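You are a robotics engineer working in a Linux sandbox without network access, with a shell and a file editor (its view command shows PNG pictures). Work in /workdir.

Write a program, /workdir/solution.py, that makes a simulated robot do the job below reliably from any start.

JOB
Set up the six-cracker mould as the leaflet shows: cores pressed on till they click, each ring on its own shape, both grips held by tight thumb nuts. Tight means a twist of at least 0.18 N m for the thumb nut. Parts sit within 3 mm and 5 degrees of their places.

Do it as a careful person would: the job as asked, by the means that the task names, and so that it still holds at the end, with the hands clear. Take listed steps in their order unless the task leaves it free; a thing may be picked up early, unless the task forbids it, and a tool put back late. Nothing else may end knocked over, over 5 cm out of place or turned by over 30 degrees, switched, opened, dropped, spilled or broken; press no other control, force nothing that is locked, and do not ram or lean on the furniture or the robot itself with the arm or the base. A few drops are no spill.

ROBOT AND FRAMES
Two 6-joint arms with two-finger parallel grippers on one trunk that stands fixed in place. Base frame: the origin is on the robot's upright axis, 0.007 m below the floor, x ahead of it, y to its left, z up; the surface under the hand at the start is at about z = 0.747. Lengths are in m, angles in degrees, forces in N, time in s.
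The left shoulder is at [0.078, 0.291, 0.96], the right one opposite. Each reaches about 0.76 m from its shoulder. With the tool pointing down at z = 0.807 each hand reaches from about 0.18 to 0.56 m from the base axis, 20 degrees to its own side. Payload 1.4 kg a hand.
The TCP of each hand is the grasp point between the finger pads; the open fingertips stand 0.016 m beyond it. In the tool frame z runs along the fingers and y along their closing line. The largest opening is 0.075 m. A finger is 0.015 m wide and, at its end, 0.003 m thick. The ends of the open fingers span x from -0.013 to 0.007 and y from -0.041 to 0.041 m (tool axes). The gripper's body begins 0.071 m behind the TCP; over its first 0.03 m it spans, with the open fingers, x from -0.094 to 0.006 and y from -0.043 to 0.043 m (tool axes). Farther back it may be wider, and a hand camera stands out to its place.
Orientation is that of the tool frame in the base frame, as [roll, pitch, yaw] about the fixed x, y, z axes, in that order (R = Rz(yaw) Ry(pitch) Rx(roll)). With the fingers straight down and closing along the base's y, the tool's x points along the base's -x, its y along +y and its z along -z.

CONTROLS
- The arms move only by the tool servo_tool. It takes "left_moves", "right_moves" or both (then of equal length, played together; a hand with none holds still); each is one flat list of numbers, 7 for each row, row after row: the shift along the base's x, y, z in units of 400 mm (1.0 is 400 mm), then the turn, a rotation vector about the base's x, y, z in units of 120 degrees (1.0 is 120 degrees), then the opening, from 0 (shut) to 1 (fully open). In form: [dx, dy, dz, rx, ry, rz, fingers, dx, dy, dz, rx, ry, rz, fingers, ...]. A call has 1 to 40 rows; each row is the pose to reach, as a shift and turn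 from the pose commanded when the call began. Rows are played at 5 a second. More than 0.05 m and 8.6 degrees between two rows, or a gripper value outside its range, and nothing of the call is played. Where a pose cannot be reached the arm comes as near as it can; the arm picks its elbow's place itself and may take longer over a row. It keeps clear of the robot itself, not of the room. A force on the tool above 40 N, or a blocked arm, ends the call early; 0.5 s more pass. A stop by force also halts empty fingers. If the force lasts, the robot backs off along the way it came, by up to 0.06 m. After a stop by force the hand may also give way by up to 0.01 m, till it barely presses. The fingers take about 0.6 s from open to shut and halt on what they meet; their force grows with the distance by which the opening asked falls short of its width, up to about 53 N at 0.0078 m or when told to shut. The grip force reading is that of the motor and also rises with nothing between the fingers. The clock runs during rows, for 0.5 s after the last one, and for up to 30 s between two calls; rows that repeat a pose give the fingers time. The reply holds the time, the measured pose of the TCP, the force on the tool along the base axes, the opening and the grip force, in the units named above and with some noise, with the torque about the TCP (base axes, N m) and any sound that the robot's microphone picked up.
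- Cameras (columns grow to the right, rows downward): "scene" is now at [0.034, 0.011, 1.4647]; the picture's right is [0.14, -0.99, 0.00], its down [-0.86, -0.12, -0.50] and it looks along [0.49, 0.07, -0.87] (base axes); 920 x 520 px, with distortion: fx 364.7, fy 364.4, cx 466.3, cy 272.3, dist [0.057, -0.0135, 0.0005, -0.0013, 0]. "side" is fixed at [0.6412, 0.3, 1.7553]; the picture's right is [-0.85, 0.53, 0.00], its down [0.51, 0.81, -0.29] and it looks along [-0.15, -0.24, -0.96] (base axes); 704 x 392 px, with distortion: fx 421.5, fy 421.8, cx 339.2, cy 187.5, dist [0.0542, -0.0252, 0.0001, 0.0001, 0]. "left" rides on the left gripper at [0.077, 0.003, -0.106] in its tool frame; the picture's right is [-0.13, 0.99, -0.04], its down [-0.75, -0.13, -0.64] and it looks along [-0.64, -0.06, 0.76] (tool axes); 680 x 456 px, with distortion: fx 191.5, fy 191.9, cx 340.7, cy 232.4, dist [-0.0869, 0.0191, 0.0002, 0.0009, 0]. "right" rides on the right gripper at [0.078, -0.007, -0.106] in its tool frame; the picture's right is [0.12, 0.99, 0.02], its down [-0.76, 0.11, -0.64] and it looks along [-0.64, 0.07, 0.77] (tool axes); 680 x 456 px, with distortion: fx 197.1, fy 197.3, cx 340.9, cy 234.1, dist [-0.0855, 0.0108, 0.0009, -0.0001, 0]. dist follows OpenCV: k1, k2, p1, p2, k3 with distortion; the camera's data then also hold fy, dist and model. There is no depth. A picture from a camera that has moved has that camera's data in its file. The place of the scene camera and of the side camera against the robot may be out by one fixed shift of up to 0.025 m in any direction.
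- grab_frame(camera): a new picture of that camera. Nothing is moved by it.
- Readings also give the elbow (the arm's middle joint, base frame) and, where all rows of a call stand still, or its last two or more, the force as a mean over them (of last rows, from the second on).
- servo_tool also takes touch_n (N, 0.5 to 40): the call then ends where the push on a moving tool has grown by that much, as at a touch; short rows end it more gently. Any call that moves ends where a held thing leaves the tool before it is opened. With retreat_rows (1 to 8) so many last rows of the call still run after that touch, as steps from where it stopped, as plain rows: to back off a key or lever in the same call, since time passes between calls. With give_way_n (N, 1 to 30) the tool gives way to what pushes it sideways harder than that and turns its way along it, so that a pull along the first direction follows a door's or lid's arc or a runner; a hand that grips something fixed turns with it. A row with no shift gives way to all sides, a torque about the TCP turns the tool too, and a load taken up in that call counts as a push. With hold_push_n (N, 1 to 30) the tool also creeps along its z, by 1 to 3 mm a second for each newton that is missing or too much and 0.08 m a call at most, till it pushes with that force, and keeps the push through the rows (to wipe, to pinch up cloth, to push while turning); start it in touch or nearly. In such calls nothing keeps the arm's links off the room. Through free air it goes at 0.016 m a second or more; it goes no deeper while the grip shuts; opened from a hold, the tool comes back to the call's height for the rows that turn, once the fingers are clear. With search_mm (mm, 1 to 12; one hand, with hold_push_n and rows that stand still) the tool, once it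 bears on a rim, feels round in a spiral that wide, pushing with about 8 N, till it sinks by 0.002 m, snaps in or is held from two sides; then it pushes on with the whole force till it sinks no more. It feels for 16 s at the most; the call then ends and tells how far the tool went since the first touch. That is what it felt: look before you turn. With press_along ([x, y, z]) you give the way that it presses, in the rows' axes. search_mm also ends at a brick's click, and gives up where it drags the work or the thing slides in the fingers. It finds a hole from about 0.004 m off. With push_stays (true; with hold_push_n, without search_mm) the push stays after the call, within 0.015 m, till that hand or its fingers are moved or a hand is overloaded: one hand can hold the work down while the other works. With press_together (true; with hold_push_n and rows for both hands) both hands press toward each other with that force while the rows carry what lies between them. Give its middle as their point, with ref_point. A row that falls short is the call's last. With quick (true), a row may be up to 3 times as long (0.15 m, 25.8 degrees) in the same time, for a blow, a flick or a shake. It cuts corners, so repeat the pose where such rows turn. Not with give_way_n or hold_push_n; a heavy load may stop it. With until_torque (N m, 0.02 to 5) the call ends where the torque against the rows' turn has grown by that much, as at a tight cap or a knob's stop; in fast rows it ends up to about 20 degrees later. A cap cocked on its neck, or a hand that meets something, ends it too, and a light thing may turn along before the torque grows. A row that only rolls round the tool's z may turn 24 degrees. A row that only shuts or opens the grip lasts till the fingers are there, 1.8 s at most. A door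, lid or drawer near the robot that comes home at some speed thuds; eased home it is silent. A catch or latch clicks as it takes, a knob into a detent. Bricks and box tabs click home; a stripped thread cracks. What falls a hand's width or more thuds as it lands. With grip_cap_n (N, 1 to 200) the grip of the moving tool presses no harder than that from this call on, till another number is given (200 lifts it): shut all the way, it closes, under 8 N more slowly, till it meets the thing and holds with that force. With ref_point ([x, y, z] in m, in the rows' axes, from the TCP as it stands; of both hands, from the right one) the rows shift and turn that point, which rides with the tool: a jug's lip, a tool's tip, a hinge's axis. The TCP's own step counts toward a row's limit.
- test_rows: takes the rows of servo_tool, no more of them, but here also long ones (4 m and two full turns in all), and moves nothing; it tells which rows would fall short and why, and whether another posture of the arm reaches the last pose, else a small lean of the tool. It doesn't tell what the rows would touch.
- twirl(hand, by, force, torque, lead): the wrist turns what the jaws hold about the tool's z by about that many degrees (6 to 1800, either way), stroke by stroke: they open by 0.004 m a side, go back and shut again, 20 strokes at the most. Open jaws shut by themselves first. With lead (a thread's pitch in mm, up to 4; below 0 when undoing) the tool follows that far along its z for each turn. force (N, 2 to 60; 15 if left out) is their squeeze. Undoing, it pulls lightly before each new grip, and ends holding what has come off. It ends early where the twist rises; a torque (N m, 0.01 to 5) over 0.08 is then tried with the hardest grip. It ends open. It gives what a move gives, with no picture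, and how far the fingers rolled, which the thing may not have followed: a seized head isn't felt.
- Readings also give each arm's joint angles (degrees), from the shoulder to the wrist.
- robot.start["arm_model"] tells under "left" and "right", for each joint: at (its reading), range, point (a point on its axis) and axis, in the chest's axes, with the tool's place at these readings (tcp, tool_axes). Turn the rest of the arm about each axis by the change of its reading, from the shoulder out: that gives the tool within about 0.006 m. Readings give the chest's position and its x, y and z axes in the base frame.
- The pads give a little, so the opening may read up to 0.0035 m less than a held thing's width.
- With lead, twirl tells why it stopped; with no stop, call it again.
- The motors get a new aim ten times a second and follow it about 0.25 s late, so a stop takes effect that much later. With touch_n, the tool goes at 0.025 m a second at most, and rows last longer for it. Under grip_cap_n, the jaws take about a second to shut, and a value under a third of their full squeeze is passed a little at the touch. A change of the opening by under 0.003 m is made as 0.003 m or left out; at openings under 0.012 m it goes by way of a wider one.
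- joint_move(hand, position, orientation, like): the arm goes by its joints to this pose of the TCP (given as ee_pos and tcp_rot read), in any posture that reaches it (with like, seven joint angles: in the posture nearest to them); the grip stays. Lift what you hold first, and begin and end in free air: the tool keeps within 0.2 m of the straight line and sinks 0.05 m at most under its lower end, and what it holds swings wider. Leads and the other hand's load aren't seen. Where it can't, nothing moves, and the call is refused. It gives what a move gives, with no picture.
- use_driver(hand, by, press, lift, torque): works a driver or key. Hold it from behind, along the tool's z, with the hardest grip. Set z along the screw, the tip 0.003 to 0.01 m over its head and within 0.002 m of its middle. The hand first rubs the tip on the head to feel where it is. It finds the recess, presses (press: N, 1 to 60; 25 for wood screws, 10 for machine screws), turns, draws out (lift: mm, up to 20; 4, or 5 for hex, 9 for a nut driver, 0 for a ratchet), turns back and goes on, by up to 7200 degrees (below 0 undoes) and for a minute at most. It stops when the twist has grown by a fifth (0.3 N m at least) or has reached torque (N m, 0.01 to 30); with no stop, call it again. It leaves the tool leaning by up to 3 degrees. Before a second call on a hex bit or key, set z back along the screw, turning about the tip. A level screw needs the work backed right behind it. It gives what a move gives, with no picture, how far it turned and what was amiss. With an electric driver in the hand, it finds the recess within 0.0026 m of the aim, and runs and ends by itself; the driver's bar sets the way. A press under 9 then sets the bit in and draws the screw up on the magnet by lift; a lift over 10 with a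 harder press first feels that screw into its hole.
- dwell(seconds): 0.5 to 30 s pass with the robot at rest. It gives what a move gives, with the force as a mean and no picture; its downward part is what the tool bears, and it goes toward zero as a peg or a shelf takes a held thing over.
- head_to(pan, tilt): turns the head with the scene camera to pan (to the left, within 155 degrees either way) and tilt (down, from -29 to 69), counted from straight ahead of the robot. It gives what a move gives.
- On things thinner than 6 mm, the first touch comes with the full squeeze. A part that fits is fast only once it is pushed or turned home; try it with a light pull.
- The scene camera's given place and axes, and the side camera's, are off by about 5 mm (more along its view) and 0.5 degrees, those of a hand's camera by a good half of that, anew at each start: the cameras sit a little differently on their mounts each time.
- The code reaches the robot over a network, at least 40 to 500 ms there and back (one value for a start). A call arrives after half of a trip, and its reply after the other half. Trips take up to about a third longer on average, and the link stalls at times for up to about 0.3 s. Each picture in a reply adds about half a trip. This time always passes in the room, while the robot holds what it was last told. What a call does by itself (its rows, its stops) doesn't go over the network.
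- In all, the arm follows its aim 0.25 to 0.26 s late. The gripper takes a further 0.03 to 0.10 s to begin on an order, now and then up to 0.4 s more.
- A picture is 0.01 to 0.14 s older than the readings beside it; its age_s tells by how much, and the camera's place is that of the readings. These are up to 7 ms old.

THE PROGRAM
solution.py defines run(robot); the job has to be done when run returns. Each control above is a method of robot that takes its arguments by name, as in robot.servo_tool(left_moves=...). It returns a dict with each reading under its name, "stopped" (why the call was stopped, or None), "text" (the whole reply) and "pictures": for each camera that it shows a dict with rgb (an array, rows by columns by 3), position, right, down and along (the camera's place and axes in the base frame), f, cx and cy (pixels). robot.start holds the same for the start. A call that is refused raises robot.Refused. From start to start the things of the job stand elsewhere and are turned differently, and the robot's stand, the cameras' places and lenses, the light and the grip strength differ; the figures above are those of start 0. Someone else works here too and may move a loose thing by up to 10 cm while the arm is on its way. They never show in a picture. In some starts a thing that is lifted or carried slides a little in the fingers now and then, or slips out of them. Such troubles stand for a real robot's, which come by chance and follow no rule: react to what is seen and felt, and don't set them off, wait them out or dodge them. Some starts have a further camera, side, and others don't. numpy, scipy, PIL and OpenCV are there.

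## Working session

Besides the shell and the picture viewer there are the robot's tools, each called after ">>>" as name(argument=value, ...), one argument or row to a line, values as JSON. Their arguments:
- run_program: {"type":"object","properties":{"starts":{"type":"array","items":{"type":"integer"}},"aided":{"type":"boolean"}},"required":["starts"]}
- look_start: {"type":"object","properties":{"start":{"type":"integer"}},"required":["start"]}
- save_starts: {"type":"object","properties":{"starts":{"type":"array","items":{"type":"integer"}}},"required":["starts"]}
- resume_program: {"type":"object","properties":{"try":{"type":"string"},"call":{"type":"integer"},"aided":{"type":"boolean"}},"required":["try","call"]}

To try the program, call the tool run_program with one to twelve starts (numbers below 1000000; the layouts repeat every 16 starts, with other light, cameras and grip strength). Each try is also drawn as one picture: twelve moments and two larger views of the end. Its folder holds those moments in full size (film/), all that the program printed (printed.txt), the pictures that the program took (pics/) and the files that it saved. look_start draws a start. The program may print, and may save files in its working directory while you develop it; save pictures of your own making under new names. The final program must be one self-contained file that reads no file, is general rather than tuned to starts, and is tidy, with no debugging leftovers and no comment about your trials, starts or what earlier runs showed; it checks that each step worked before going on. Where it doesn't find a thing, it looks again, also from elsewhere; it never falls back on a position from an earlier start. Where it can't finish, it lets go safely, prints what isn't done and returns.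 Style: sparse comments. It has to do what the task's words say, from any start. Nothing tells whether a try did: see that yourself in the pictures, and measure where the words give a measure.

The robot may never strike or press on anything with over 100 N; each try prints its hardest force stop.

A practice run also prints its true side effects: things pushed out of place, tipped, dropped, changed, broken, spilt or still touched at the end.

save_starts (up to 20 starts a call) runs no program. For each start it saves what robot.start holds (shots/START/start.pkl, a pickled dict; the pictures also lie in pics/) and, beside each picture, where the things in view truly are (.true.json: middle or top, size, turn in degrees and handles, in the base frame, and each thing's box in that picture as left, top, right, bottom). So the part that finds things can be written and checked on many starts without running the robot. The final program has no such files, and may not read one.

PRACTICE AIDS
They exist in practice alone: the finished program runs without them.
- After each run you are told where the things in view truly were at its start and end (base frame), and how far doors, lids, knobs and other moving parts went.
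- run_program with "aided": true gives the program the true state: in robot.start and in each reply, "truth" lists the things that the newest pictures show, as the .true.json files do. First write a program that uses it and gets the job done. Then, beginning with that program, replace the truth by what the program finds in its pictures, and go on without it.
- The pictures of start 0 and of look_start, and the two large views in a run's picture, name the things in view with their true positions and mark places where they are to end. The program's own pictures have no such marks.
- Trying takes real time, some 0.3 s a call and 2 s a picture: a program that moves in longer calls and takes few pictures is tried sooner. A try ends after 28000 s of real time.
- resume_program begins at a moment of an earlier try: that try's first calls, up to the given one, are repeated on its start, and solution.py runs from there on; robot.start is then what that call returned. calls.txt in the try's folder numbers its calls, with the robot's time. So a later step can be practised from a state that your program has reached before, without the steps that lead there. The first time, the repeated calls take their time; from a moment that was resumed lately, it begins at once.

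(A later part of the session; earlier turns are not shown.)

```bash
cd /workdir && wc -l dev/src/*.py && df -h . | tail -1
```

```text
   164 dev/src/a_geometry.py
   328 dev/src/b_vision.py
   208 dev/src/c_parts.py
   245 dev/src/d_arm.py
    79 dev/src/e_calib.py
   315 dev/src/f_bench.py
   237 dev/src/g_plan.py
   190 dev/src/h_cell.py
   333 dev/src/i_handling.py
   169 dev/src/j_job.py
  2268 total
/dev/vda        252G   26G   56G  32% /
```

```bash
cd /workdir && cat dev/src/i_handling.py
```

```text
# ---------------------------------------------------------------- handling the parts

class Worker(Cell):
    """The single operations of the job. Each checks its result and raises Trouble if it failed."""

    def regrasp(self, move):
        """The planned grasp adapted to where the part is now seen, and the opening for it."""
        poses = grasps(move.part, move.part.T, move.lean, move.by_ends)[0]
        costs, openings = Room(self.bench, move.part).rate(move.arm, poses, move.part.width(move.by_ends))
        turns = abs(wrap(np.array([azimuth_of(T) for T in poses]) - azimuth_of(move.pick)))
        off = norm(apply(poses, [PINCH])[:, 0] - move.part.middle, axis=1)
        costs = np.where(turns < rad(50), costs + 3 * turns + 150 * off, np.inf)
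        if costs.min() == np.inf:
            raise Trouble(f"there is no room to take a {move.part}")
        return poses[costs.argmin()], openings[costs.argmin()]

    def feel_level(self, arm, part, T):
        """Rests the finger tips on the board beside a low part, which tells how low it lies."""
        arm.bear(arm.solve(shifted(T, -0.004 * UP)), 2)
        rise = apply(arm.tool, FINGER[:2])[:, 2].min() - (part.middle[2] - part.half_height)
        note('  felt', mm(rise), self.robot.last[arm.name + '_contact_force'])  # dev
        if abs(rise) < 0.007:
            part.T = shifted(part.T, rise * UP)

    def take(self, move):
        arm, part = move.arm, move.part
        arm.opening = FULL_GAP
        self.approach(arm, move.pick, 0.04, rad(3.5))
        first = arm.look()
        self.bench.align(first, part.middle)
        self.locate(part, [first], 0.007)
        T, opening = self.regrasp(move)
        arm.fingers(opening)
        for tolerance in np.array([0.004, 0.005, 0.006]) + 0.002 * (self.bench.inset(part.middle) < 0):
            middle = part.middle
            arm.land(T, 0.04, free=True)
            if part.kind == "nut" and not part.lying:
                self.feel_level(arm, part, T)
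                self.sight(part, [arm.look()], 0.006)
            else:
                self.sight(part, [first, arm.look()], 0.003)
            T = shifted(T, part.middle - middle)
            miss = (apply(arm.tool, PINCH) - apply(T, PINCH)) @ rot_z(azimuth_of(T))
            note('  landed', mm(miss), 'opening', mm(opening))  # dev
            if norm(miss * [1, 0.5, 1]) < tolerance:
                break
            arm.rise(0.03)
        else:
            raise Trouble(f"the hand does not get to a {part}")
        hold = pose((inv(arm.tool) @ part.T)[:3, 3] * [1, 0, 1], (inv(T) @ part.T)[:3, :3])
        if not arm.clasp(part.width(move.by_ends), 20 if part.kind == "nut" else 200):
            raise Trouble(f"the fingers did not close on a {part}")
        arm.held, arm.hold = part, hold
        arm.rise(0.04)
        self.check_hold(arm, arm.look(), 0.002, 0.0015)

    def check_hold(self, arm, view, level_sigma, height_sigma):
        """Fits the held part anew, for it may have slid in the fingers."""
        part = arm.held
        if not arm.gripping:
            raise Trouble(f"a {part} slipped out of the fingers")
        sigma = [level_sigma, 0.0003, height_sigma, 0.005, 0.04, 0.01]
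        fit = Fit([view], part.shape, view.tool @ arm.hold, sigma, reaches=(8, 5, 3, 2), axes=rot_z(azimuth_of(view.tool)))
        snap(view, [(part.shape, fit.T)], f'held {fit.merit:.2f} {fit.count}')  # dev
        d = difference(fit.T, view.tool @ arm.hold).reshape(2, 3) @ rot_z(azimuth_of(view.tool)); note('  held', mm(d[0]), deg(d[1]).round(1), 'merit %.2f' % fit.merit, 'gap', mm(arm.gap - arm.width))  # dev
        if part.kind == "nut" and part.upright:
            arm.hold = inv(view.tool) @ find_bore(view, part, view.tool @ arm.hold)[0]
        elif fit.merit > 0.3:
            arm.hold = inv(view.tool) @ fit.T

    def let_go(self, arm):
        """Takes the load off the arm, opens as far as there is room and lifts the hand away."""
        part, arm.held = arm.held, None
        arm.relax()
        arm.fingers(Room(self.bench, part).rate(arm, shifted(arm.tool, 0.004 * UP), arm.gap + 0.001)[1])
        arm.rise(0.035)

    def set_down(self, arm, place):
        part = arm.held
        self.approach(arm, place, 0.04)
        self.check_hold(arm, arm.look(), 0.001, 0.002)
        T = shifted(place, (self.bench.board[2, 3] - 0.003 - apply(place @ arm.hold, part.bulk)[:, 2].min()) * UP)
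        arm.land(T, 0.04)
        arm.bear(arm.solve(T), 1.5)
        note('  set down', mm(difference(arm.tool, T)[:3]), 'tilt %.0f' % deg(tilt_of(part.T)))  # dev
        self.let_go(arm)
        part.settle(self.bench.board[2, 3])

    def rake(self, ring):
        """Draws a ring that is out of reach nearer with a grip, and lays that back; tells whether there was a way to."""
        grips = [part for part in self.bench.loose if part.kind == "grip"]
        for grip in grips:
            grip.overhang = grip.body.offsets[0] - 0.01
        try:
            move = cheapest(move for grip in grips for move in Planner(self.bench, self.hands, ring).rakings(grip))
            note('RAKE', self.robot.n, ring, mm(ring.middle), 'cost %.1f' % move.cost, move.cost < np.inf and (move.arm.name, mm(move.place[[0, -1], :3, 3]).tolist(), int(deg(azimuth_of(move.place[0]))), deg(move.lean), 180 - deg(tilt_of(move.place[0]))))  # dev
            if move.cost == np.inf:
                return False
            self.take(move)
        finally:
            for grip in grips:
                grip.overhang = 0.0
        arm, ring.verified, ring.failures = move.arm, False, ring.failures + 1
        self.approach(arm, move.place[0], 0.045)
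        arm.land(move.place[0], 0.045)
        servo({arm: arm.tracing(move.place)})
        arm.rise(0.05)
        self.set_down(arm, move.pick)
        return True

    def plate_seen(self, view):
        """The plate's pose as it appears to a hand, with that arm's errors in it."""
        fit = self.bench.fit_plate(view, [0.004, 0.004, 0.004, 0.008, 0.008, 0.015], (12, 8, 5, 3, 2))
        if fit.count < 25 or fit.found < 0.3:
            raise Trouble("the hand does not find the plate")
        return fit.T

    def sight_seat(self, arm, seat):
        """The plate, the held part's offset from its seat, and the direction from that part to the camera."""
        view = arm.look()
        self.check_hold(arm, view, 0.0007, 0.002)
        plate, middle = self.plate_seen(view), (view.tool @ arm.hold)[:3, 3]
        return plate, middle - (plate @ seat.place)[:3, 3], (view.eye - middle) / norm(view.eye - middle)

    def insert(self, move):
        """Brings the held part onto its pin, pad or stud, and returns the joint angles at which it is home.

        One camera tells poorly how far off a small part is held. One that misses rests at a known height, which tells it.
        So a nut is first set down beside its stud's middle on purpose."""
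        arm, part, seat = move.arm, move.part, move.seat
        self.approach(arm, move.place, seat.clear + 0.03)
        arm.land(shifted(move.place, (seat.clear + 0.01) * UP), 0.02, free=True)
        plate = self.sight_seat(arm, seat)[0]
        note('  plate seen', mm(difference(plate @ seat.place, self.bench.plate @ seat.place)))  # dev
        T, drift, doubt, sunk, arm.sounds = move.place, np.zeros(3), 12.0 * seat.small, seat.sunk, []
        for step in seat.tries:
            T = seat.hand_for(plate, T, arm.hold)
            aside = rot_z(azimuth_of(T)) @ step
            home = shifted(T, aside - drift)
            arm.land(shifted(home, (seat.entry - 0.003) * UP), seat.clear - seat.entry + 0.022)
            arm.bear(arm.solve(home), 3, 0.04)
            seen, off, sight = self.sight_seat(arm, seat)
            moved = ((seen - plate) @ seat.place)[:3, 3] * [1, 1, 0]
            axes = rot_z(azimuth_of(T)); note('  peck', self.robot.n, part.kind, mm(off @ axes), 'aimed', mm(step), 'drift', mm(drift @ axes)[:2], 'moved', mm(moved @ axes)[:2], 'motor', mm(difference(arm.tool, home)[:3] @ axes))  # dev
            plate, drift = shifted(plate, moved), drift + 0.4 * np.clip(off + moved - aside, -0.003, 0.003) * [1, 1, 0]
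            height = seat.clear - 0.006
            while not seat.small and seat.sunk < off[2] < height:
                arm.wiggle(shifted(home, off[2] * UP), 3)
                arm.bear(arm.solve(home), 3)
                height, off = off[2] - 0.001, self.sight_seat(arm, seat)[1]
                note('  wiggle', self.robot.n, part.kind, mm(off @ axes))  # dev
            centred = norm(off[:2]) < 0.006 and (not seat.small or norm(np.cross(off - 0.001 * UP, sight)) < 0.003)
            if centred and off[2] < sunk and not step[1]:
                seat.part, part.seat, part.failures = part, seat, 0
                return arm.solve(home)
            if seat.small and abs(seat.entry - off[2]) < 0.0035 + step[1]:
                unexplained = (seat.entry - off[2]) / (doubt * sight[2] ** 2 + 1)
                arm.hold = shifted(arm.hold, doubt * sight[2] * unexplained * sight @ T[:3, :3])
                doubt, sunk = doubt / (doubt * sight[2] ** 2 + 1) / 2, seat.sunk - unexplained
            elif step[1]:
                break
            arm.rise(max(seat.entry - off[2], 0) + 0.008)
        raise Trouble(f"the {seat} does not go on")

    def press(self, arm, seat, home):
        for force in (13, 20, 26, 31, 35):
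            if arm.sounds or arm.bear(home, force, may_stop=True)["stopped"]:
                break
            note('  press', force, arm.sounds, self.robot.last[arm.name + '_contact_force'], mm(difference(arm.tool, arm.true_pose(home))[:3]))  # dev
        seat.done = any("snap" in sound or "click" in sound for sound in arm.sounds)
        arm.bear(home, 0)

    def press_again(self, seat):
        """Takes hold of a part that is not quite home and presses it once more."""
        part = seat.part
        move = Planner(self.bench, self.hands, part).to_seat([seat])
        if move.cost == np.inf:
            raise Trouble(f"the {seat} is out of reach")
        arm = move.arm
        arm.opening = self.regrasp(move)[1]
        self.approach(arm, move.place, 0.035)
        T = self.plate_seen(arm.look()) @ inv(self.bench.plate) @ move.place
        arm.land(T)
        home, arm.hold, arm.sounds = arm.solve(T), inv(T) @ part.T, []
        if arm.clasp(part.width()) and part.kind == "core":
            self.press(arm, seat, home)
            low = arm.tool[2, 3]
            arm.bear(home, -4)
            seat.done |= arm.tool[2, 3] < low + 0.004
            arm.bear(home, 3)
        elif arm.gripping:
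            arm.wiggle(T, 3)
            arm.bear(home, 8)
        self.let_go(arm)
        self.confirm(arm, seat)

    def confirm(self, arm, seat):
        """Looks whether a part that the hand has left sits as it should."""
        part, view = seat.part, arm.look()
        part.T, place = self.bench.plate @ seat.place, self.plate_seen(view) @ seat.place
        shape = [part.body.filled()] if part.body.wall else part.shape
        fit = Fit([view], shape, place, [0.0007, 0.0007, 0.003, 0.04, 0.04, 0.03], self.bench.solids(part), (6, 4, 2))
        off = inv(place) @ fit.T
        snap(view, [(shape, fit.T)], f'seated {fit.merit:.2f}')  # dev
        note('  confirm', self.robot.n, seat, mm(off[:3, 3]), 'tilt %.1f merit %.2f' % (deg(tilt_of(off)), fit.merit))  # dev
        if fit.merit < (0.2 if seat.small else 0.1) and not seat.done:
            seat.vacate()
            raise Trouble(f"the {seat} has left its place")
        if not seat.small:
            seat.done = off[2, 3] < seat.sunk and tilt_of(off) < rad(4.5)
        if not seat.done and part.kind != "nut":
            raise Trouble(f"the {seat} is not home")

    def put_in(self, move):
        arm, seat = move.arm, move.seat
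        home = self.insert(move)
        if seat.kind == "core":
            self.press(arm, seat, home)
        self.let_go(arm)
        self.confirm(arm, seat)

    def tighten(self, seat):
        """Runs a nut down its stud, stroke by stroke, and twists it tight."""
        nut = seat.part
        pinch = seat.place[:3, 3] + nut.pinch + (0.002 - self.bench.k * NUT_TRAVEL) * UP
        arm, lean, azimuths = Planner(self.bench, self.hands, nut).stroke(apply(self.bench.plate, pinch))
        note('tighten', seat, arm.name, deg(lean).round(), deg(azimuths[[0, -1]]).round())  # dev
        opening = arm.opening = nut.width() + 0.014
        self.approach(arm, round_nut(apply(self.bench.plate, pinch), azimuths[0], lean), 0.035)
        point = apply(self.plate_seen(arm.look()), pinch)
        arm.land(round_nut(point, azimuths[0], lean))
        turned_by, idle_twists = 0.0, [0.08]
        for _ in range(60):
            if not arm.clasp(nut.width(), 40):
                break
            note('  grip', self.robot.n, mm(apply(arm.tool, PINCH) - point), mm(arm.gap), 'twist', arm.twist)  # dev
            stopped = servo({arm: arm.tracing(round_nut(point, azimuths, lean), 2)}, may_stop=True, until_torque=0.21)["stopped"]
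            turned_by += wrap(azimuths[0] - azimuth_of(arm.tool))
            note('  stroke', self.robot.n, deg(turned_by).round(), mm(apply(arm.tool, PINCH) - point), 'twist', arm.twist, (stopped or '')[:18])  # dev
            if stopped or arm.twist > np.median(idle_twists) + 0.12:
                seat.done = self.twist_tight(arm, point, lean, azimuths, opening, np.median(idle_twists))
            else:
                idle_twists.append(arm.twist)
            if seat.done or turned_by > rad(9 * 360):
                break
            self.swing_back(arm, point, lean, azimuths[0], opening)
        self.let_go(arm)
        self.confirm(arm, seat)
        if not seat.done:
            raise Trouble(f"the {seat} does not get tight")

    def swing_back(self, arm, point, lean, azimuth, opening):
        """Opens, and turns the hand about a nut to a new azimuth."""
        arm.relax(opening)
        turn = wrap(azimuth - azimuth_of(arm.tool))
        shares = np.linspace(0, 1, int(abs(turn) / rad(7)) + 3)
        heights = 0.005 * np.minimum(3 * np.sin(np.pi * shares), 1)[:, None]
        servo({arm: arm.tracing(round_nut(point + heights * UP, azimuth + (shares - 1) * turn, lean))})
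        for _ in range(3):
            short = point[2] - apply(arm.tool, PINCH)[2]
            if abs(short) > 0.0025:
                servo({arm: [arm.above(arm.aim, short)] * 2})

    def twist_tight(self, arm, point, lean, azimuths, opening, idle_twist):
        """Turns on in small steps until the twist is well over the one asked for; tells whether it got there."""
        start = min(azimuths.mean() + rad(25), azimuths[0])
        self.swing_back(arm, point, lean, start, opening)
        arm.fingers(0)
        twists = [0.0]
        for azimuth in np.arange(start, max(start - rad(70), azimuths[-1]), -rad(3)):
            if servo({arm: arm.tracing(round_nut(point, azimuth - rad([0, 3]), lean))}, may_stop=True)["stopped"]:
                break
            twists.append(arm.twist - max(idle_twist, 0.08))
            if np.mean(twists[-2:]) > FIRM_TWIST or (len(twists) > 6 and max(twists[-3:]) < 0.06):
                break
        note('  twists', np.array(twists), idle_twist, arm.sounds)  # dev
        return np.mean(twists[-2:]) > FIRM_TWIST

    def plate_holds(self, distance):
        """How each hand takes the plate to slide it: by a near dowel, or by the grip on that."""
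        bench, room = self.bench, Room(self.bench)
        for arm, seat in zip(self.arms, bench.steps[2]):
            height, width = (0.008, 0.036) if seat.part else (0.005, 0.006)
            poses = bench.plate @ hand_pose(bench.k * np.array([-DOWEL_X, -arm.side * STUD_Y, height]), 0, LEANS)
            costs, openings = room.rate(arm, poses, bench.k * width)
            costs[arm.spare(shifted(poses, (distance + 0.015) * bench.plate[:3, 0])) < 0] += 10
            best = (costs + lean_cost(LEANS - rad(25))).argmin()
            if costs[best] == np.inf:
                raise Trouble("there is no room to take the plate")
            yield arm, poses[best], openings[best], bench.k * width

    def slide_board(self, distance):
        """Both hands lead the plate away from the robot by a distance. They bear down on it so that the board goes along."""
        bench, way, holds = self.bench, self.bench.plate[:3, 0], {}
        for arm, T, opening, width in list(self.plate_holds(distance)):
            arm.opening = opening
            self.approach(arm, T, 0.035, alone=False)
            holds[arm] = self.plate_seen(arm.look()) @ inv(bench.plate) @ T
            arm.land(holds[arm])
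            note('  at plate', mm(difference(arm.tool, holds[arm])[:3]))  # dev
            if not arm.clasp(width):
                raise Trouble("the fingers did not close on the plate")
            note('slide', mm(distance), arm.name, deg(np.pi - tilt_of(T)).round(), mm(arm.gap), 'board', mm(bench.board[:2, 3]))  # dev
        gone = np.zeros(3)
        for pull in np.sign(distance) * np.array([7, 10, 13]):
            steps = np.linspace(gone @ way, distance, int(abs(distance - gone @ way) / 0.004) + 2)
            paths = {arm: [arm.pushing(arm.solve(shifted(T, s * way)), pull * way - 7 * UP) for s in steps] for arm, T in holds.items()}
            servo({arm: [*np.linspace(arm.aim, path[0], 6), *path[1:]] for arm, path in paths.items()})
            gone = np.mean([(arm.tool - T)[:3, 3] for arm, T in holds.items()], 0)
            note('  gone', mm(gone), [self.robot.last[a.name + '_contact_force'] for a in holds])  # dev
            if (distance - gone @ way) * np.sign(distance) < 0.01:
                break
        servo({arm: np.linspace(arm.aim, arm.q, 7) for arm in holds})
        bench.move_plate(shifted(bench.plate, 0.95 * gone))
        for arm in holds:
            self.let_go(arm)

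    def recover(self):
        """Puts down what a hand still holds and lifts the hands off the work."""
        for arm in self.arms:
            arm.read(self.robot.dwell(seconds=0.5))
            part = arm.held
            if part and not part.seat and arm.gripping:
                arm.relax()
                arm.rise(0.03)
                place = Planner(self.bench, self.hands, part).put_aside(arm)
                if place is not None:
                    self.set_down(arm, place)
            if self.bench and arm.tool[2, 3] < self.bench.plate[2, 3] + 0.05:
                self.let_go(arm)
            arm.held = None
```

```bash
cd /workdir && cat dev/src/d_arm.py dev/src/e_calib.py
```

```text
# ---------------------------------------------------------------- arms

STIFFNESS = np.array([80.0, 80, 80, 10, 10, 10])
FULL_GAP = 0.075
SLIDING_LAG = rad([0.24, 0.8, 0.2, 0.2, 0.38, 0.34])
FINGER = np.array([(0.007, 0, 0.015), (-0.004, 0, 0.015), (0.007, 0.003, 0.015), (0.009, 0.022, -0.057),
                   (0.009, 0.023, -0.072), (0.009, 0, -0.072), (-0.06, 0, -0.07), (-0.06, 0.023, -0.07)])
PALM = np.array(list(itertools.product((0.008, -0.09), (-0.045, 0.045), (-0.068, -0.11))))
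WRIST_BLOCK = np.array(list(itertools.product((-0.012, -0.075), (-0.032, 0.032), (-0.10, -0.19))))


def weight_torques(q):
    """Rough torque of gravity on the pitching joints and the wrist."""
    upper, fore, hand = q[1], q[1] + q[2], q[1] + q[2] + q[3]
    wrist = 1.3 * np.sin(hand) - 0.07 * np.cos(hand)
    elbow = wrist + 4.1 * np.sin(fore - 0.24)
    return np.array([0, elbow + 7 * np.sin(upper), elbow, wrist, 0.5 * np.sin(q[4]) * np.cos(hand), 0])


def camera_pose(picture):
    u, _, v = np.linalg.svd(np.array([picture["right"], picture["down"], picture["along"]], float).T)
    return pose(picture["position"], u @ v)


def servo(paths, may_stop=False, **options):
    """Plays a list of joint aims for each of one or two arms."""
    arms = list(paths)
    paths = {arm: np.clip(paths[arm], JOINT_MIN + 0.005, JOINT_MAX - 0.005) for arm in arms}
    for first in range(0, len(paths[arms[0]]), 40):
        moves = {arm.name + "_moves": arm.rows(paths[arm][first:first + 40]) for arm in arms}
        reply = arms[0].robot.servo_tool(**moves, **options)
        fell_short = "out of reach" in reply["text"]
        for arm in arms:
            arm.aim = np.array(paths[arm][first:first + 40][-1])
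            arm.read(reply)
            if reply["stopped"] or fell_short:
                arm.aim, arm.aim_known = arm.q.copy(), False
        if fell_short:
            raise Trouble("a move fell short")
        if reply["stopped"]:
            if not may_stop:
                raise Trouble(reply["stopped"])
            break
    return reply


class Arm:
    """One arm. Its joints are soft: aim is what they are told, q what the motors read, tool where the hand truly is."""

    def __init__(self, robot, name):
        self.robot, self.name, self.side = robot, name, {"left": -1, "right": 1}[name]
        self.errors, self.lag = np.zeros(30), SLIDING_LAG.copy()
        self.held, self.hold, self.sounds = None, None, []
        self.palette, self.mount = Palette(), None
        self.read(robot.start)
        self.first_q, self.aim, self.aim_known = self.q, self.q.copy(), False
        self.opening = self.width = FULL_GAP

    def read(self, reply):
        def value(key):
            return np.array(reply[f"{self.name}_{key}"], float)

        q = rad(np.delete(value("joint angles"), 2) - [0, 0, 0, 0, 90, 0])
        T = pose(value("ee_pos"), Rotation.from_euler("xyz", value("tcp_rot"), degrees=True).as_matrix())
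        weight = np.array([10.0, 10, 10, 1, 1, 1])
        A = np.vstack([jacobian(self.side, q, T[:3, 3]) * weight[:, None], np.eye(6)])
        self.q = q + np.linalg.lstsq(A, np.r_[weight * difference(T, forward(self.side, q)), np.zeros(6)], rcond=None)[0]
        self.gap, self.twist = float(value("finger_gap")), value("torque")[2]
        self.sounds += [line for line in reply["text"].splitlines() if line.startswith("heard")]
        if self.held:
            self.held.T = self.tool @ self.hold

    @property
    def drive(self):
        return np.clip((self.aim - self.q) / rad(0.1), -1, 1)

    @property
    def camera_mount(self):
        return twisted(self.mount, self.errors[6:12])

    @property
    def root(self):
        return arm_root(self.side) + self.errors[24:27]

    @property
    def footing(self):
        """How the arm as a whole sits off its place on the trunk."""
        return pose(self.root, rot(self.errors[27:])) @ pose(-arm_root(self.side))

    def joint_error(self, q, drive):
        """True angles minus readings: offsets, backlash and bending under the arm's weight."""
        offset, _, backlash, bending, _ = self.errors.reshape(5, 6)
        return offset - backlash * drive + bending * weight_torques(q)

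    def true_pose(self, q, drive=0):
        return self.footing @ forward(self.side, q + self.joint_error(q, drive))

    @property
    def tool(self):
        return self.true_pose(self.q, self.drive)

    def pinch_jacobian(self, q):
        q = q + self.joint_error(q, 0)
        return jacobian(self.side, q, apply(forward(self.side, q), PINCH))[:3]

    def bearing(self, point):
        return angle_of(point[:3] - self.root)

    def distance(self, point):
        return norm((point[:3] - self.root)[:2])

    def spare(self, T, opening=0.0):
        """The angle left to the nearest joint limit at each of these poses; nearness to the robot's body counts likewise."""
        q = inverse(self.side, inv(self.footing) @ T) - self.errors[:6]
        joints = (np.minimum(q - JOINT_MIN, JOINT_MAX - q) * [1, 1, 0.5, 1, 1, 1]).min(-1)
        return np.nan_to_num(np.minimum(joints, 6 * body_clearance(self.side, q, opening)), nan=-1.0)

    def solve(self, T, drive=0):
        if self.spare(T) < rad(-2.5):
            raise Trouble("a pose is out of reach")
        q = inverse(self.side, inv(self.footing) @ T)
        return q - self.joint_error(q, drive)

    def rows(self, path):
        start = forward(self.side, self.aim)
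        steps = [difference(forward(self.side, q), start) for q in path]
        return [float(x) for d in steps for x in (*d[:3] / 0.4, *deg(d[3:]) / 120, self.opening / FULL_GAP)]

    def line(self, start, end, speed=0.2, least=1):
        """Joint aims from start to end, at up to speed metres a second and easing in and out."""
        poses = [forward(self.side, q) for q in np.linspace(start, end, 9)]
        steps = np.array([difference(b, a) for a, b in zip(poses, poses[1:])])
        length = 8 * max(norm(steps[:, :3], axis=1).max(), 0.3 * norm(steps[:, 3:], axis=1).max())
        count = max(int(np.ceil(1.25 * length / (0.2 * speed))), least)
        return [start + (t - 0.25 * np.sin(2 * np.pi * t) / (2 * np.pi)) * (end - start) for t in np.arange(1, count + 1) / count]

    def reset_aim(self):
        """After a stop the aim is unknown; a joint move to where the arm stands sets it anew."""
        if self.aim_known:
            return
        T = forward(self.side, self.q)
        try:
            reply = self.robot.joint_move(hand=self.name, position=T[:3, 3].tolist(),
                                          orientation=Rotation.from_matrix(T[:3, :3]).as_euler("xyz", degrees=True).tolist())
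        except self.robot.Refused:
            return
        self.aim, self.aim_known = self.q.copy(), not reply["stopped"]
        self.read(reply)

    def swing(self, *stations):
        self.reset_aim()
        servo({self: [q for a, b in zip((self.aim,) + stations, stations) for q in self.line(a, b)]})
        self.aim_known &= abs(self.aim - self.q).max() < rad(2.2)
        if not self.aim_known: note('  DESYNC', self.robot.n, deg(self.aim - self.q).round(1))  # dev

    def descent(self, q):
        """A step of the joints that lowers the pinch straight by 3 cm with every joint turning, so that none sticks."""
        J, step, give = self.pinch_jacobian(q), rad([1.0, 2.8, 2.3, 0, 0, 2.0]), np.array([0.01, 1, 1, 100, 100, 0.01])
        return step + give * (J.T @ np.linalg.solve(J * give @ J.T, -0.03 * UP - J @ step))

    def above(self, q, height):
        for _ in range(3):
            q = q - self.descent(q) * height / 0.09
        return q

    def land(self, T, height=0.03, free=False):
        """Comes down to a pose from straight above it, allowing for the joints' friction. free: it meets nothing there."""
        self.reset_aim()
        way = np.clip(self.descent(self.solve(T)) / (2 * self.lag), -1, 1)
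        goal = self.solve(T, way)
        path = self.line(self.aim, self.above(goal, height), 0.1, 2)
        path += [self.above(goal, h) + way * self.lag for h in np.linspace(height, 0, int(height / 0.0075 + 1.5))[1:]]
        servo({self: path})
        if free:
            self.lag = np.clip(self.lag + 0.15 * way * (goal - self.q), 0.4 * SLIDING_LAG, 1.8 * SLIDING_LAG)

    def rise(self, height):
        self.reset_aim()
        way = np.clip(self.descent(self.q) / (2 * self.lag), -1, 1)
        path = [self.above(self.q, h) - way * self.lag for h in np.linspace(0, height, int(height / 0.01 + 2))[1:]]
        servo({self: self.line(self.aim, path[0]) + path[1:]})

    def pushing(self, q, force):
        """The aim at which the arm, held up at q, pushes with this force."""
        return q + force @ self.pinch_jacobian(q) / STIFFNESS

    def bear(self, q, force, speed=0.1, may_stop=False):
        return servo({self: self.line(self.aim, self.pushing(q, -force * UP), speed, 3)}, may_stop)

    def wiggle(self, T, force):
        """Bears down lightly at T while it twists the held part to and fro and pushes it round with growing force."""
        middle, path = (T @ self.hold)[:3, 3], []
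        for i, size in enumerate(np.r_[np.linspace(0.2, 1, 26), 0.5, 0]):
            turn = pose(middle, rot_z(rad(3) * np.sin(np.pi * (i + 1) / 2))) @ pose(-middle)
            path.append(self.pushing(self.solve(turn @ T), force * size * heading(0.7 * i) - 2.5 * UP))
        servo({self: self.line(self.aim, path[0]) + path[1:]})

    def relax(self, opening=None):
        """Takes the load off what the hand touches, and then opens if told to."""
        self.reset_aim()
        servo({self: self.line(self.aim, self.q, 0.1, 2)})
        if opening:
            self.fingers(opening)

    def tracing(self, poses, force=0):
        """Aims that lead the hand through these poses against its friction."""
        qs = np.array([self.solve(T) for T in poses])
        ways = np.clip(np.gradient(qs, axis=0) / rad(0.1), -1, 1)
        path = [self.pushing(q, -force * UP) + way * self.lag for q, way in zip(qs, ways)]
        return self.line(self.aim, path[0]) + path[1:]

    def fingers(self, opening, force=200):
        self.opening = float(np.clip(opening, 0, FULL_GAP))
        servo({self: [self.aim] * 3}, grip_cap_n=force)

    @property
    def gripping(self):
        return self.gap > 0.0004 and abs(self.gap + 0.001 - self.width) < 0.0035

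    def clasp(self, width, force=200):
        """Shuts the fingers and tells whether they met something of this width."""
        self.width = width
        self.fingers(0, force)
        return self.gripping

    def shoot(self):
        picture = self.robot.grab_frame(camera=self.name)["pictures"][self.name]
        if self.mount is None:
            self.mount = inv(forward(self.side, self.q)) @ camera_pose(picture)
        return picture, self.q, self.drive, self.gap

    def view(self, picture, q, drive, gap):
        tool = self.true_pose(q, drive)
        view = View(picture, tool @ self.camera_mount, self.palette)
        view.tool = tool
        for side in (-1, 1):
            view.hide(apply(tool, (FINGER + [0, gap / 2, 0]) * [1, side, 1]), 2)
        for block in (PALM, WRIST_BLOCK):
            view.hide(apply(tool, block), 4)
        return view

    def look(self):
        return self.view(*self.shoot())


# ---------------------------------------------------------------- self-calibration on the plate

FINGER_TIP = np.array([0.0039, 0.0011, 0.0147])
# An arm's errors, six each: joint offsets, the camera's mount, backlash, bending and the arm's footing.
ARM_MEAN = rad(np.r_[np.zeros(12), 0.09, 0, 0, 0, 0.04, 0, 0, 0, 0, 0.26, 0, 0, np.zeros(6)])
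ARM_SIGMA = np.r_[rad([0.7, 0.4, 0.4, 3, 3, 3]), [0.003] * 3, rad([0.35] * 3), rad([0.1, 0.02, 0.02, 0.05, 0.1, 0.1]),
                  rad([0.001, 0.02, 0.05, 0.1, 0.15, 0.001]), [0.015] * 3, rad([0.4, 0.4, 0.001])]


def finger_tips(gap):
    return (FINGER_TIP + [0, gap / 2, 0]) * [[1, -1, 1], [1, 1, 1]]


def find_finger_tips(views, gap):
    """Pixels of the two open finger tips: they are what stays dark in all the views."""
    view, found = views[0], []
    for tip, root in zip(finger_tips(gap), finger_tips(gap + 0.008) - [0.004, 0, 0.033]):
        a, b = view.project(apply(view.tool, [tip, root]))
        unit = (a - b) / norm(a - b) * view.focal[0] / 200
        along, across = np.arange(-22, 16, 0.2), np.arange(-20, 20, 0.2)
        grid = a + along[:, None, None] * unit + across[:, None] * [-unit[1], unit[0]]
        patch = np.percentile([v.sample(v.rgb, grid)[..., 1] for v in views], 70, axis=0)
        dark = patch < (np.percentile(patch[:40], 15) + np.median(patch[-50:])) / 2
        labels = cv2.connectedComponents(dark.astype(np.uint8))[1]
        finger = labels == np.bincount(labels[0], dark[0], 2).argmax()
        end = np.nonzero(finger.any(1))[0].max()
        if not 15 <= end < len(along) - 5:
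            return None
        found.append(grid[end, int(round(np.nonzero(finger[end - 15:end + 1])[1].mean()))])
    return np.array(found)


class Sighting:
    """The plate as a hand's camera saw it, and the joint readings at that time."""

    def __init__(self, arm, shot, view, fit):
        self.arm, self.q, self.drive = arm, shot[1], shot[2]
        self.seen = inv(view.T) @ fit.T
        axes = np.kron(np.eye(2), view.T[:3, :3])
        lever = np.eye(6)
        lever[:3, 3:] = -np.cross(np.eye(3), self.seen[:3, 3])
        spread = np.linalg.inv(6 * axes.T @ fit.information @ axes + 1e-3 * np.eye(6))
        self.weight = np.linalg.inv(np.linalg.cholesky(spread + lever @ np.diag([5e-4] * 3 + [2e-3] * 3) ** 2 @ lever.T))

    def miss(self, plate, k):
        camera = self.arm.true_pose(self.q, self.drive) @ self.arm.camera_mount
        return self.weight @ difference(inv(camera) @ plate, pose(k * self.seen[:3, 3], self.seen[:3, :3]))


def calibrate(sightings, tips, plate):
    """Fits the errors of the arms and their cameras; returns the plate's pose and the scale of the parts."""
    arms = list({s.arm: None for s in sightings})

    def misses(x, arm):
        arm.errors = x[5:].reshape(len(arms), -1)[arms.index(arm)]
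        rows = [s.miss(pose(x[:3], rot_z(x[3])), x[4]) for s in sightings if s.arm is arm]
        rows.append((arm.true_pose(arm.first_q) - forward(arm.side, arm.first_q))[:3, 3] / 0.003)
        if arm in tips:
            lens, gap, pixels = tips[arm]
            rows.append((lens.project(apply(lens.T @ inv(arm.camera_mount), finger_tips(gap))) - pixels).ravel() / 0.5)
        return np.concatenate(rows)

    x = np.r_[plate[:3, 3], yaw_of(plate), 1.0, np.tile(ARM_MEAN, len(arms))]
    mean, stiffness = x.copy(), np.diag(np.r_[[0.1] * 5, np.tile(ARM_SIGMA, len(arms))] ** -2.0)
    for softness in (1000, 30, 8, 3, 3, 3):
        A, b = stiffness.copy(), stiffness @ (x - mean)
        for i, arm in enumerate(arms):
            own = np.r_[:5, 5 + i * len(ARM_SIGMA) + np.arange(len(ARM_SIGMA))]
            miss = misses(x, arm)
            J = np.stack([misses(x + 1e-6 * d, arm) - miss for d in np.eye(len(x))[own]], 1) / 1e-6
            weight = 1 / (1 + (miss / softness) ** 2)
            A[np.ix_(own, own)] += J.T @ (J * weight[:, None])
            b[own] += J.T @ (weight * miss)
        x = x - np.linalg.solve(A, b)
    if max(np.median(abs(misses(x, arm))) for arm in arms) > 2:
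        raise Trouble("the hands' cameras disagree with the joints")
    return pose(x[:3], rot_z(x[3])), x[4]
```

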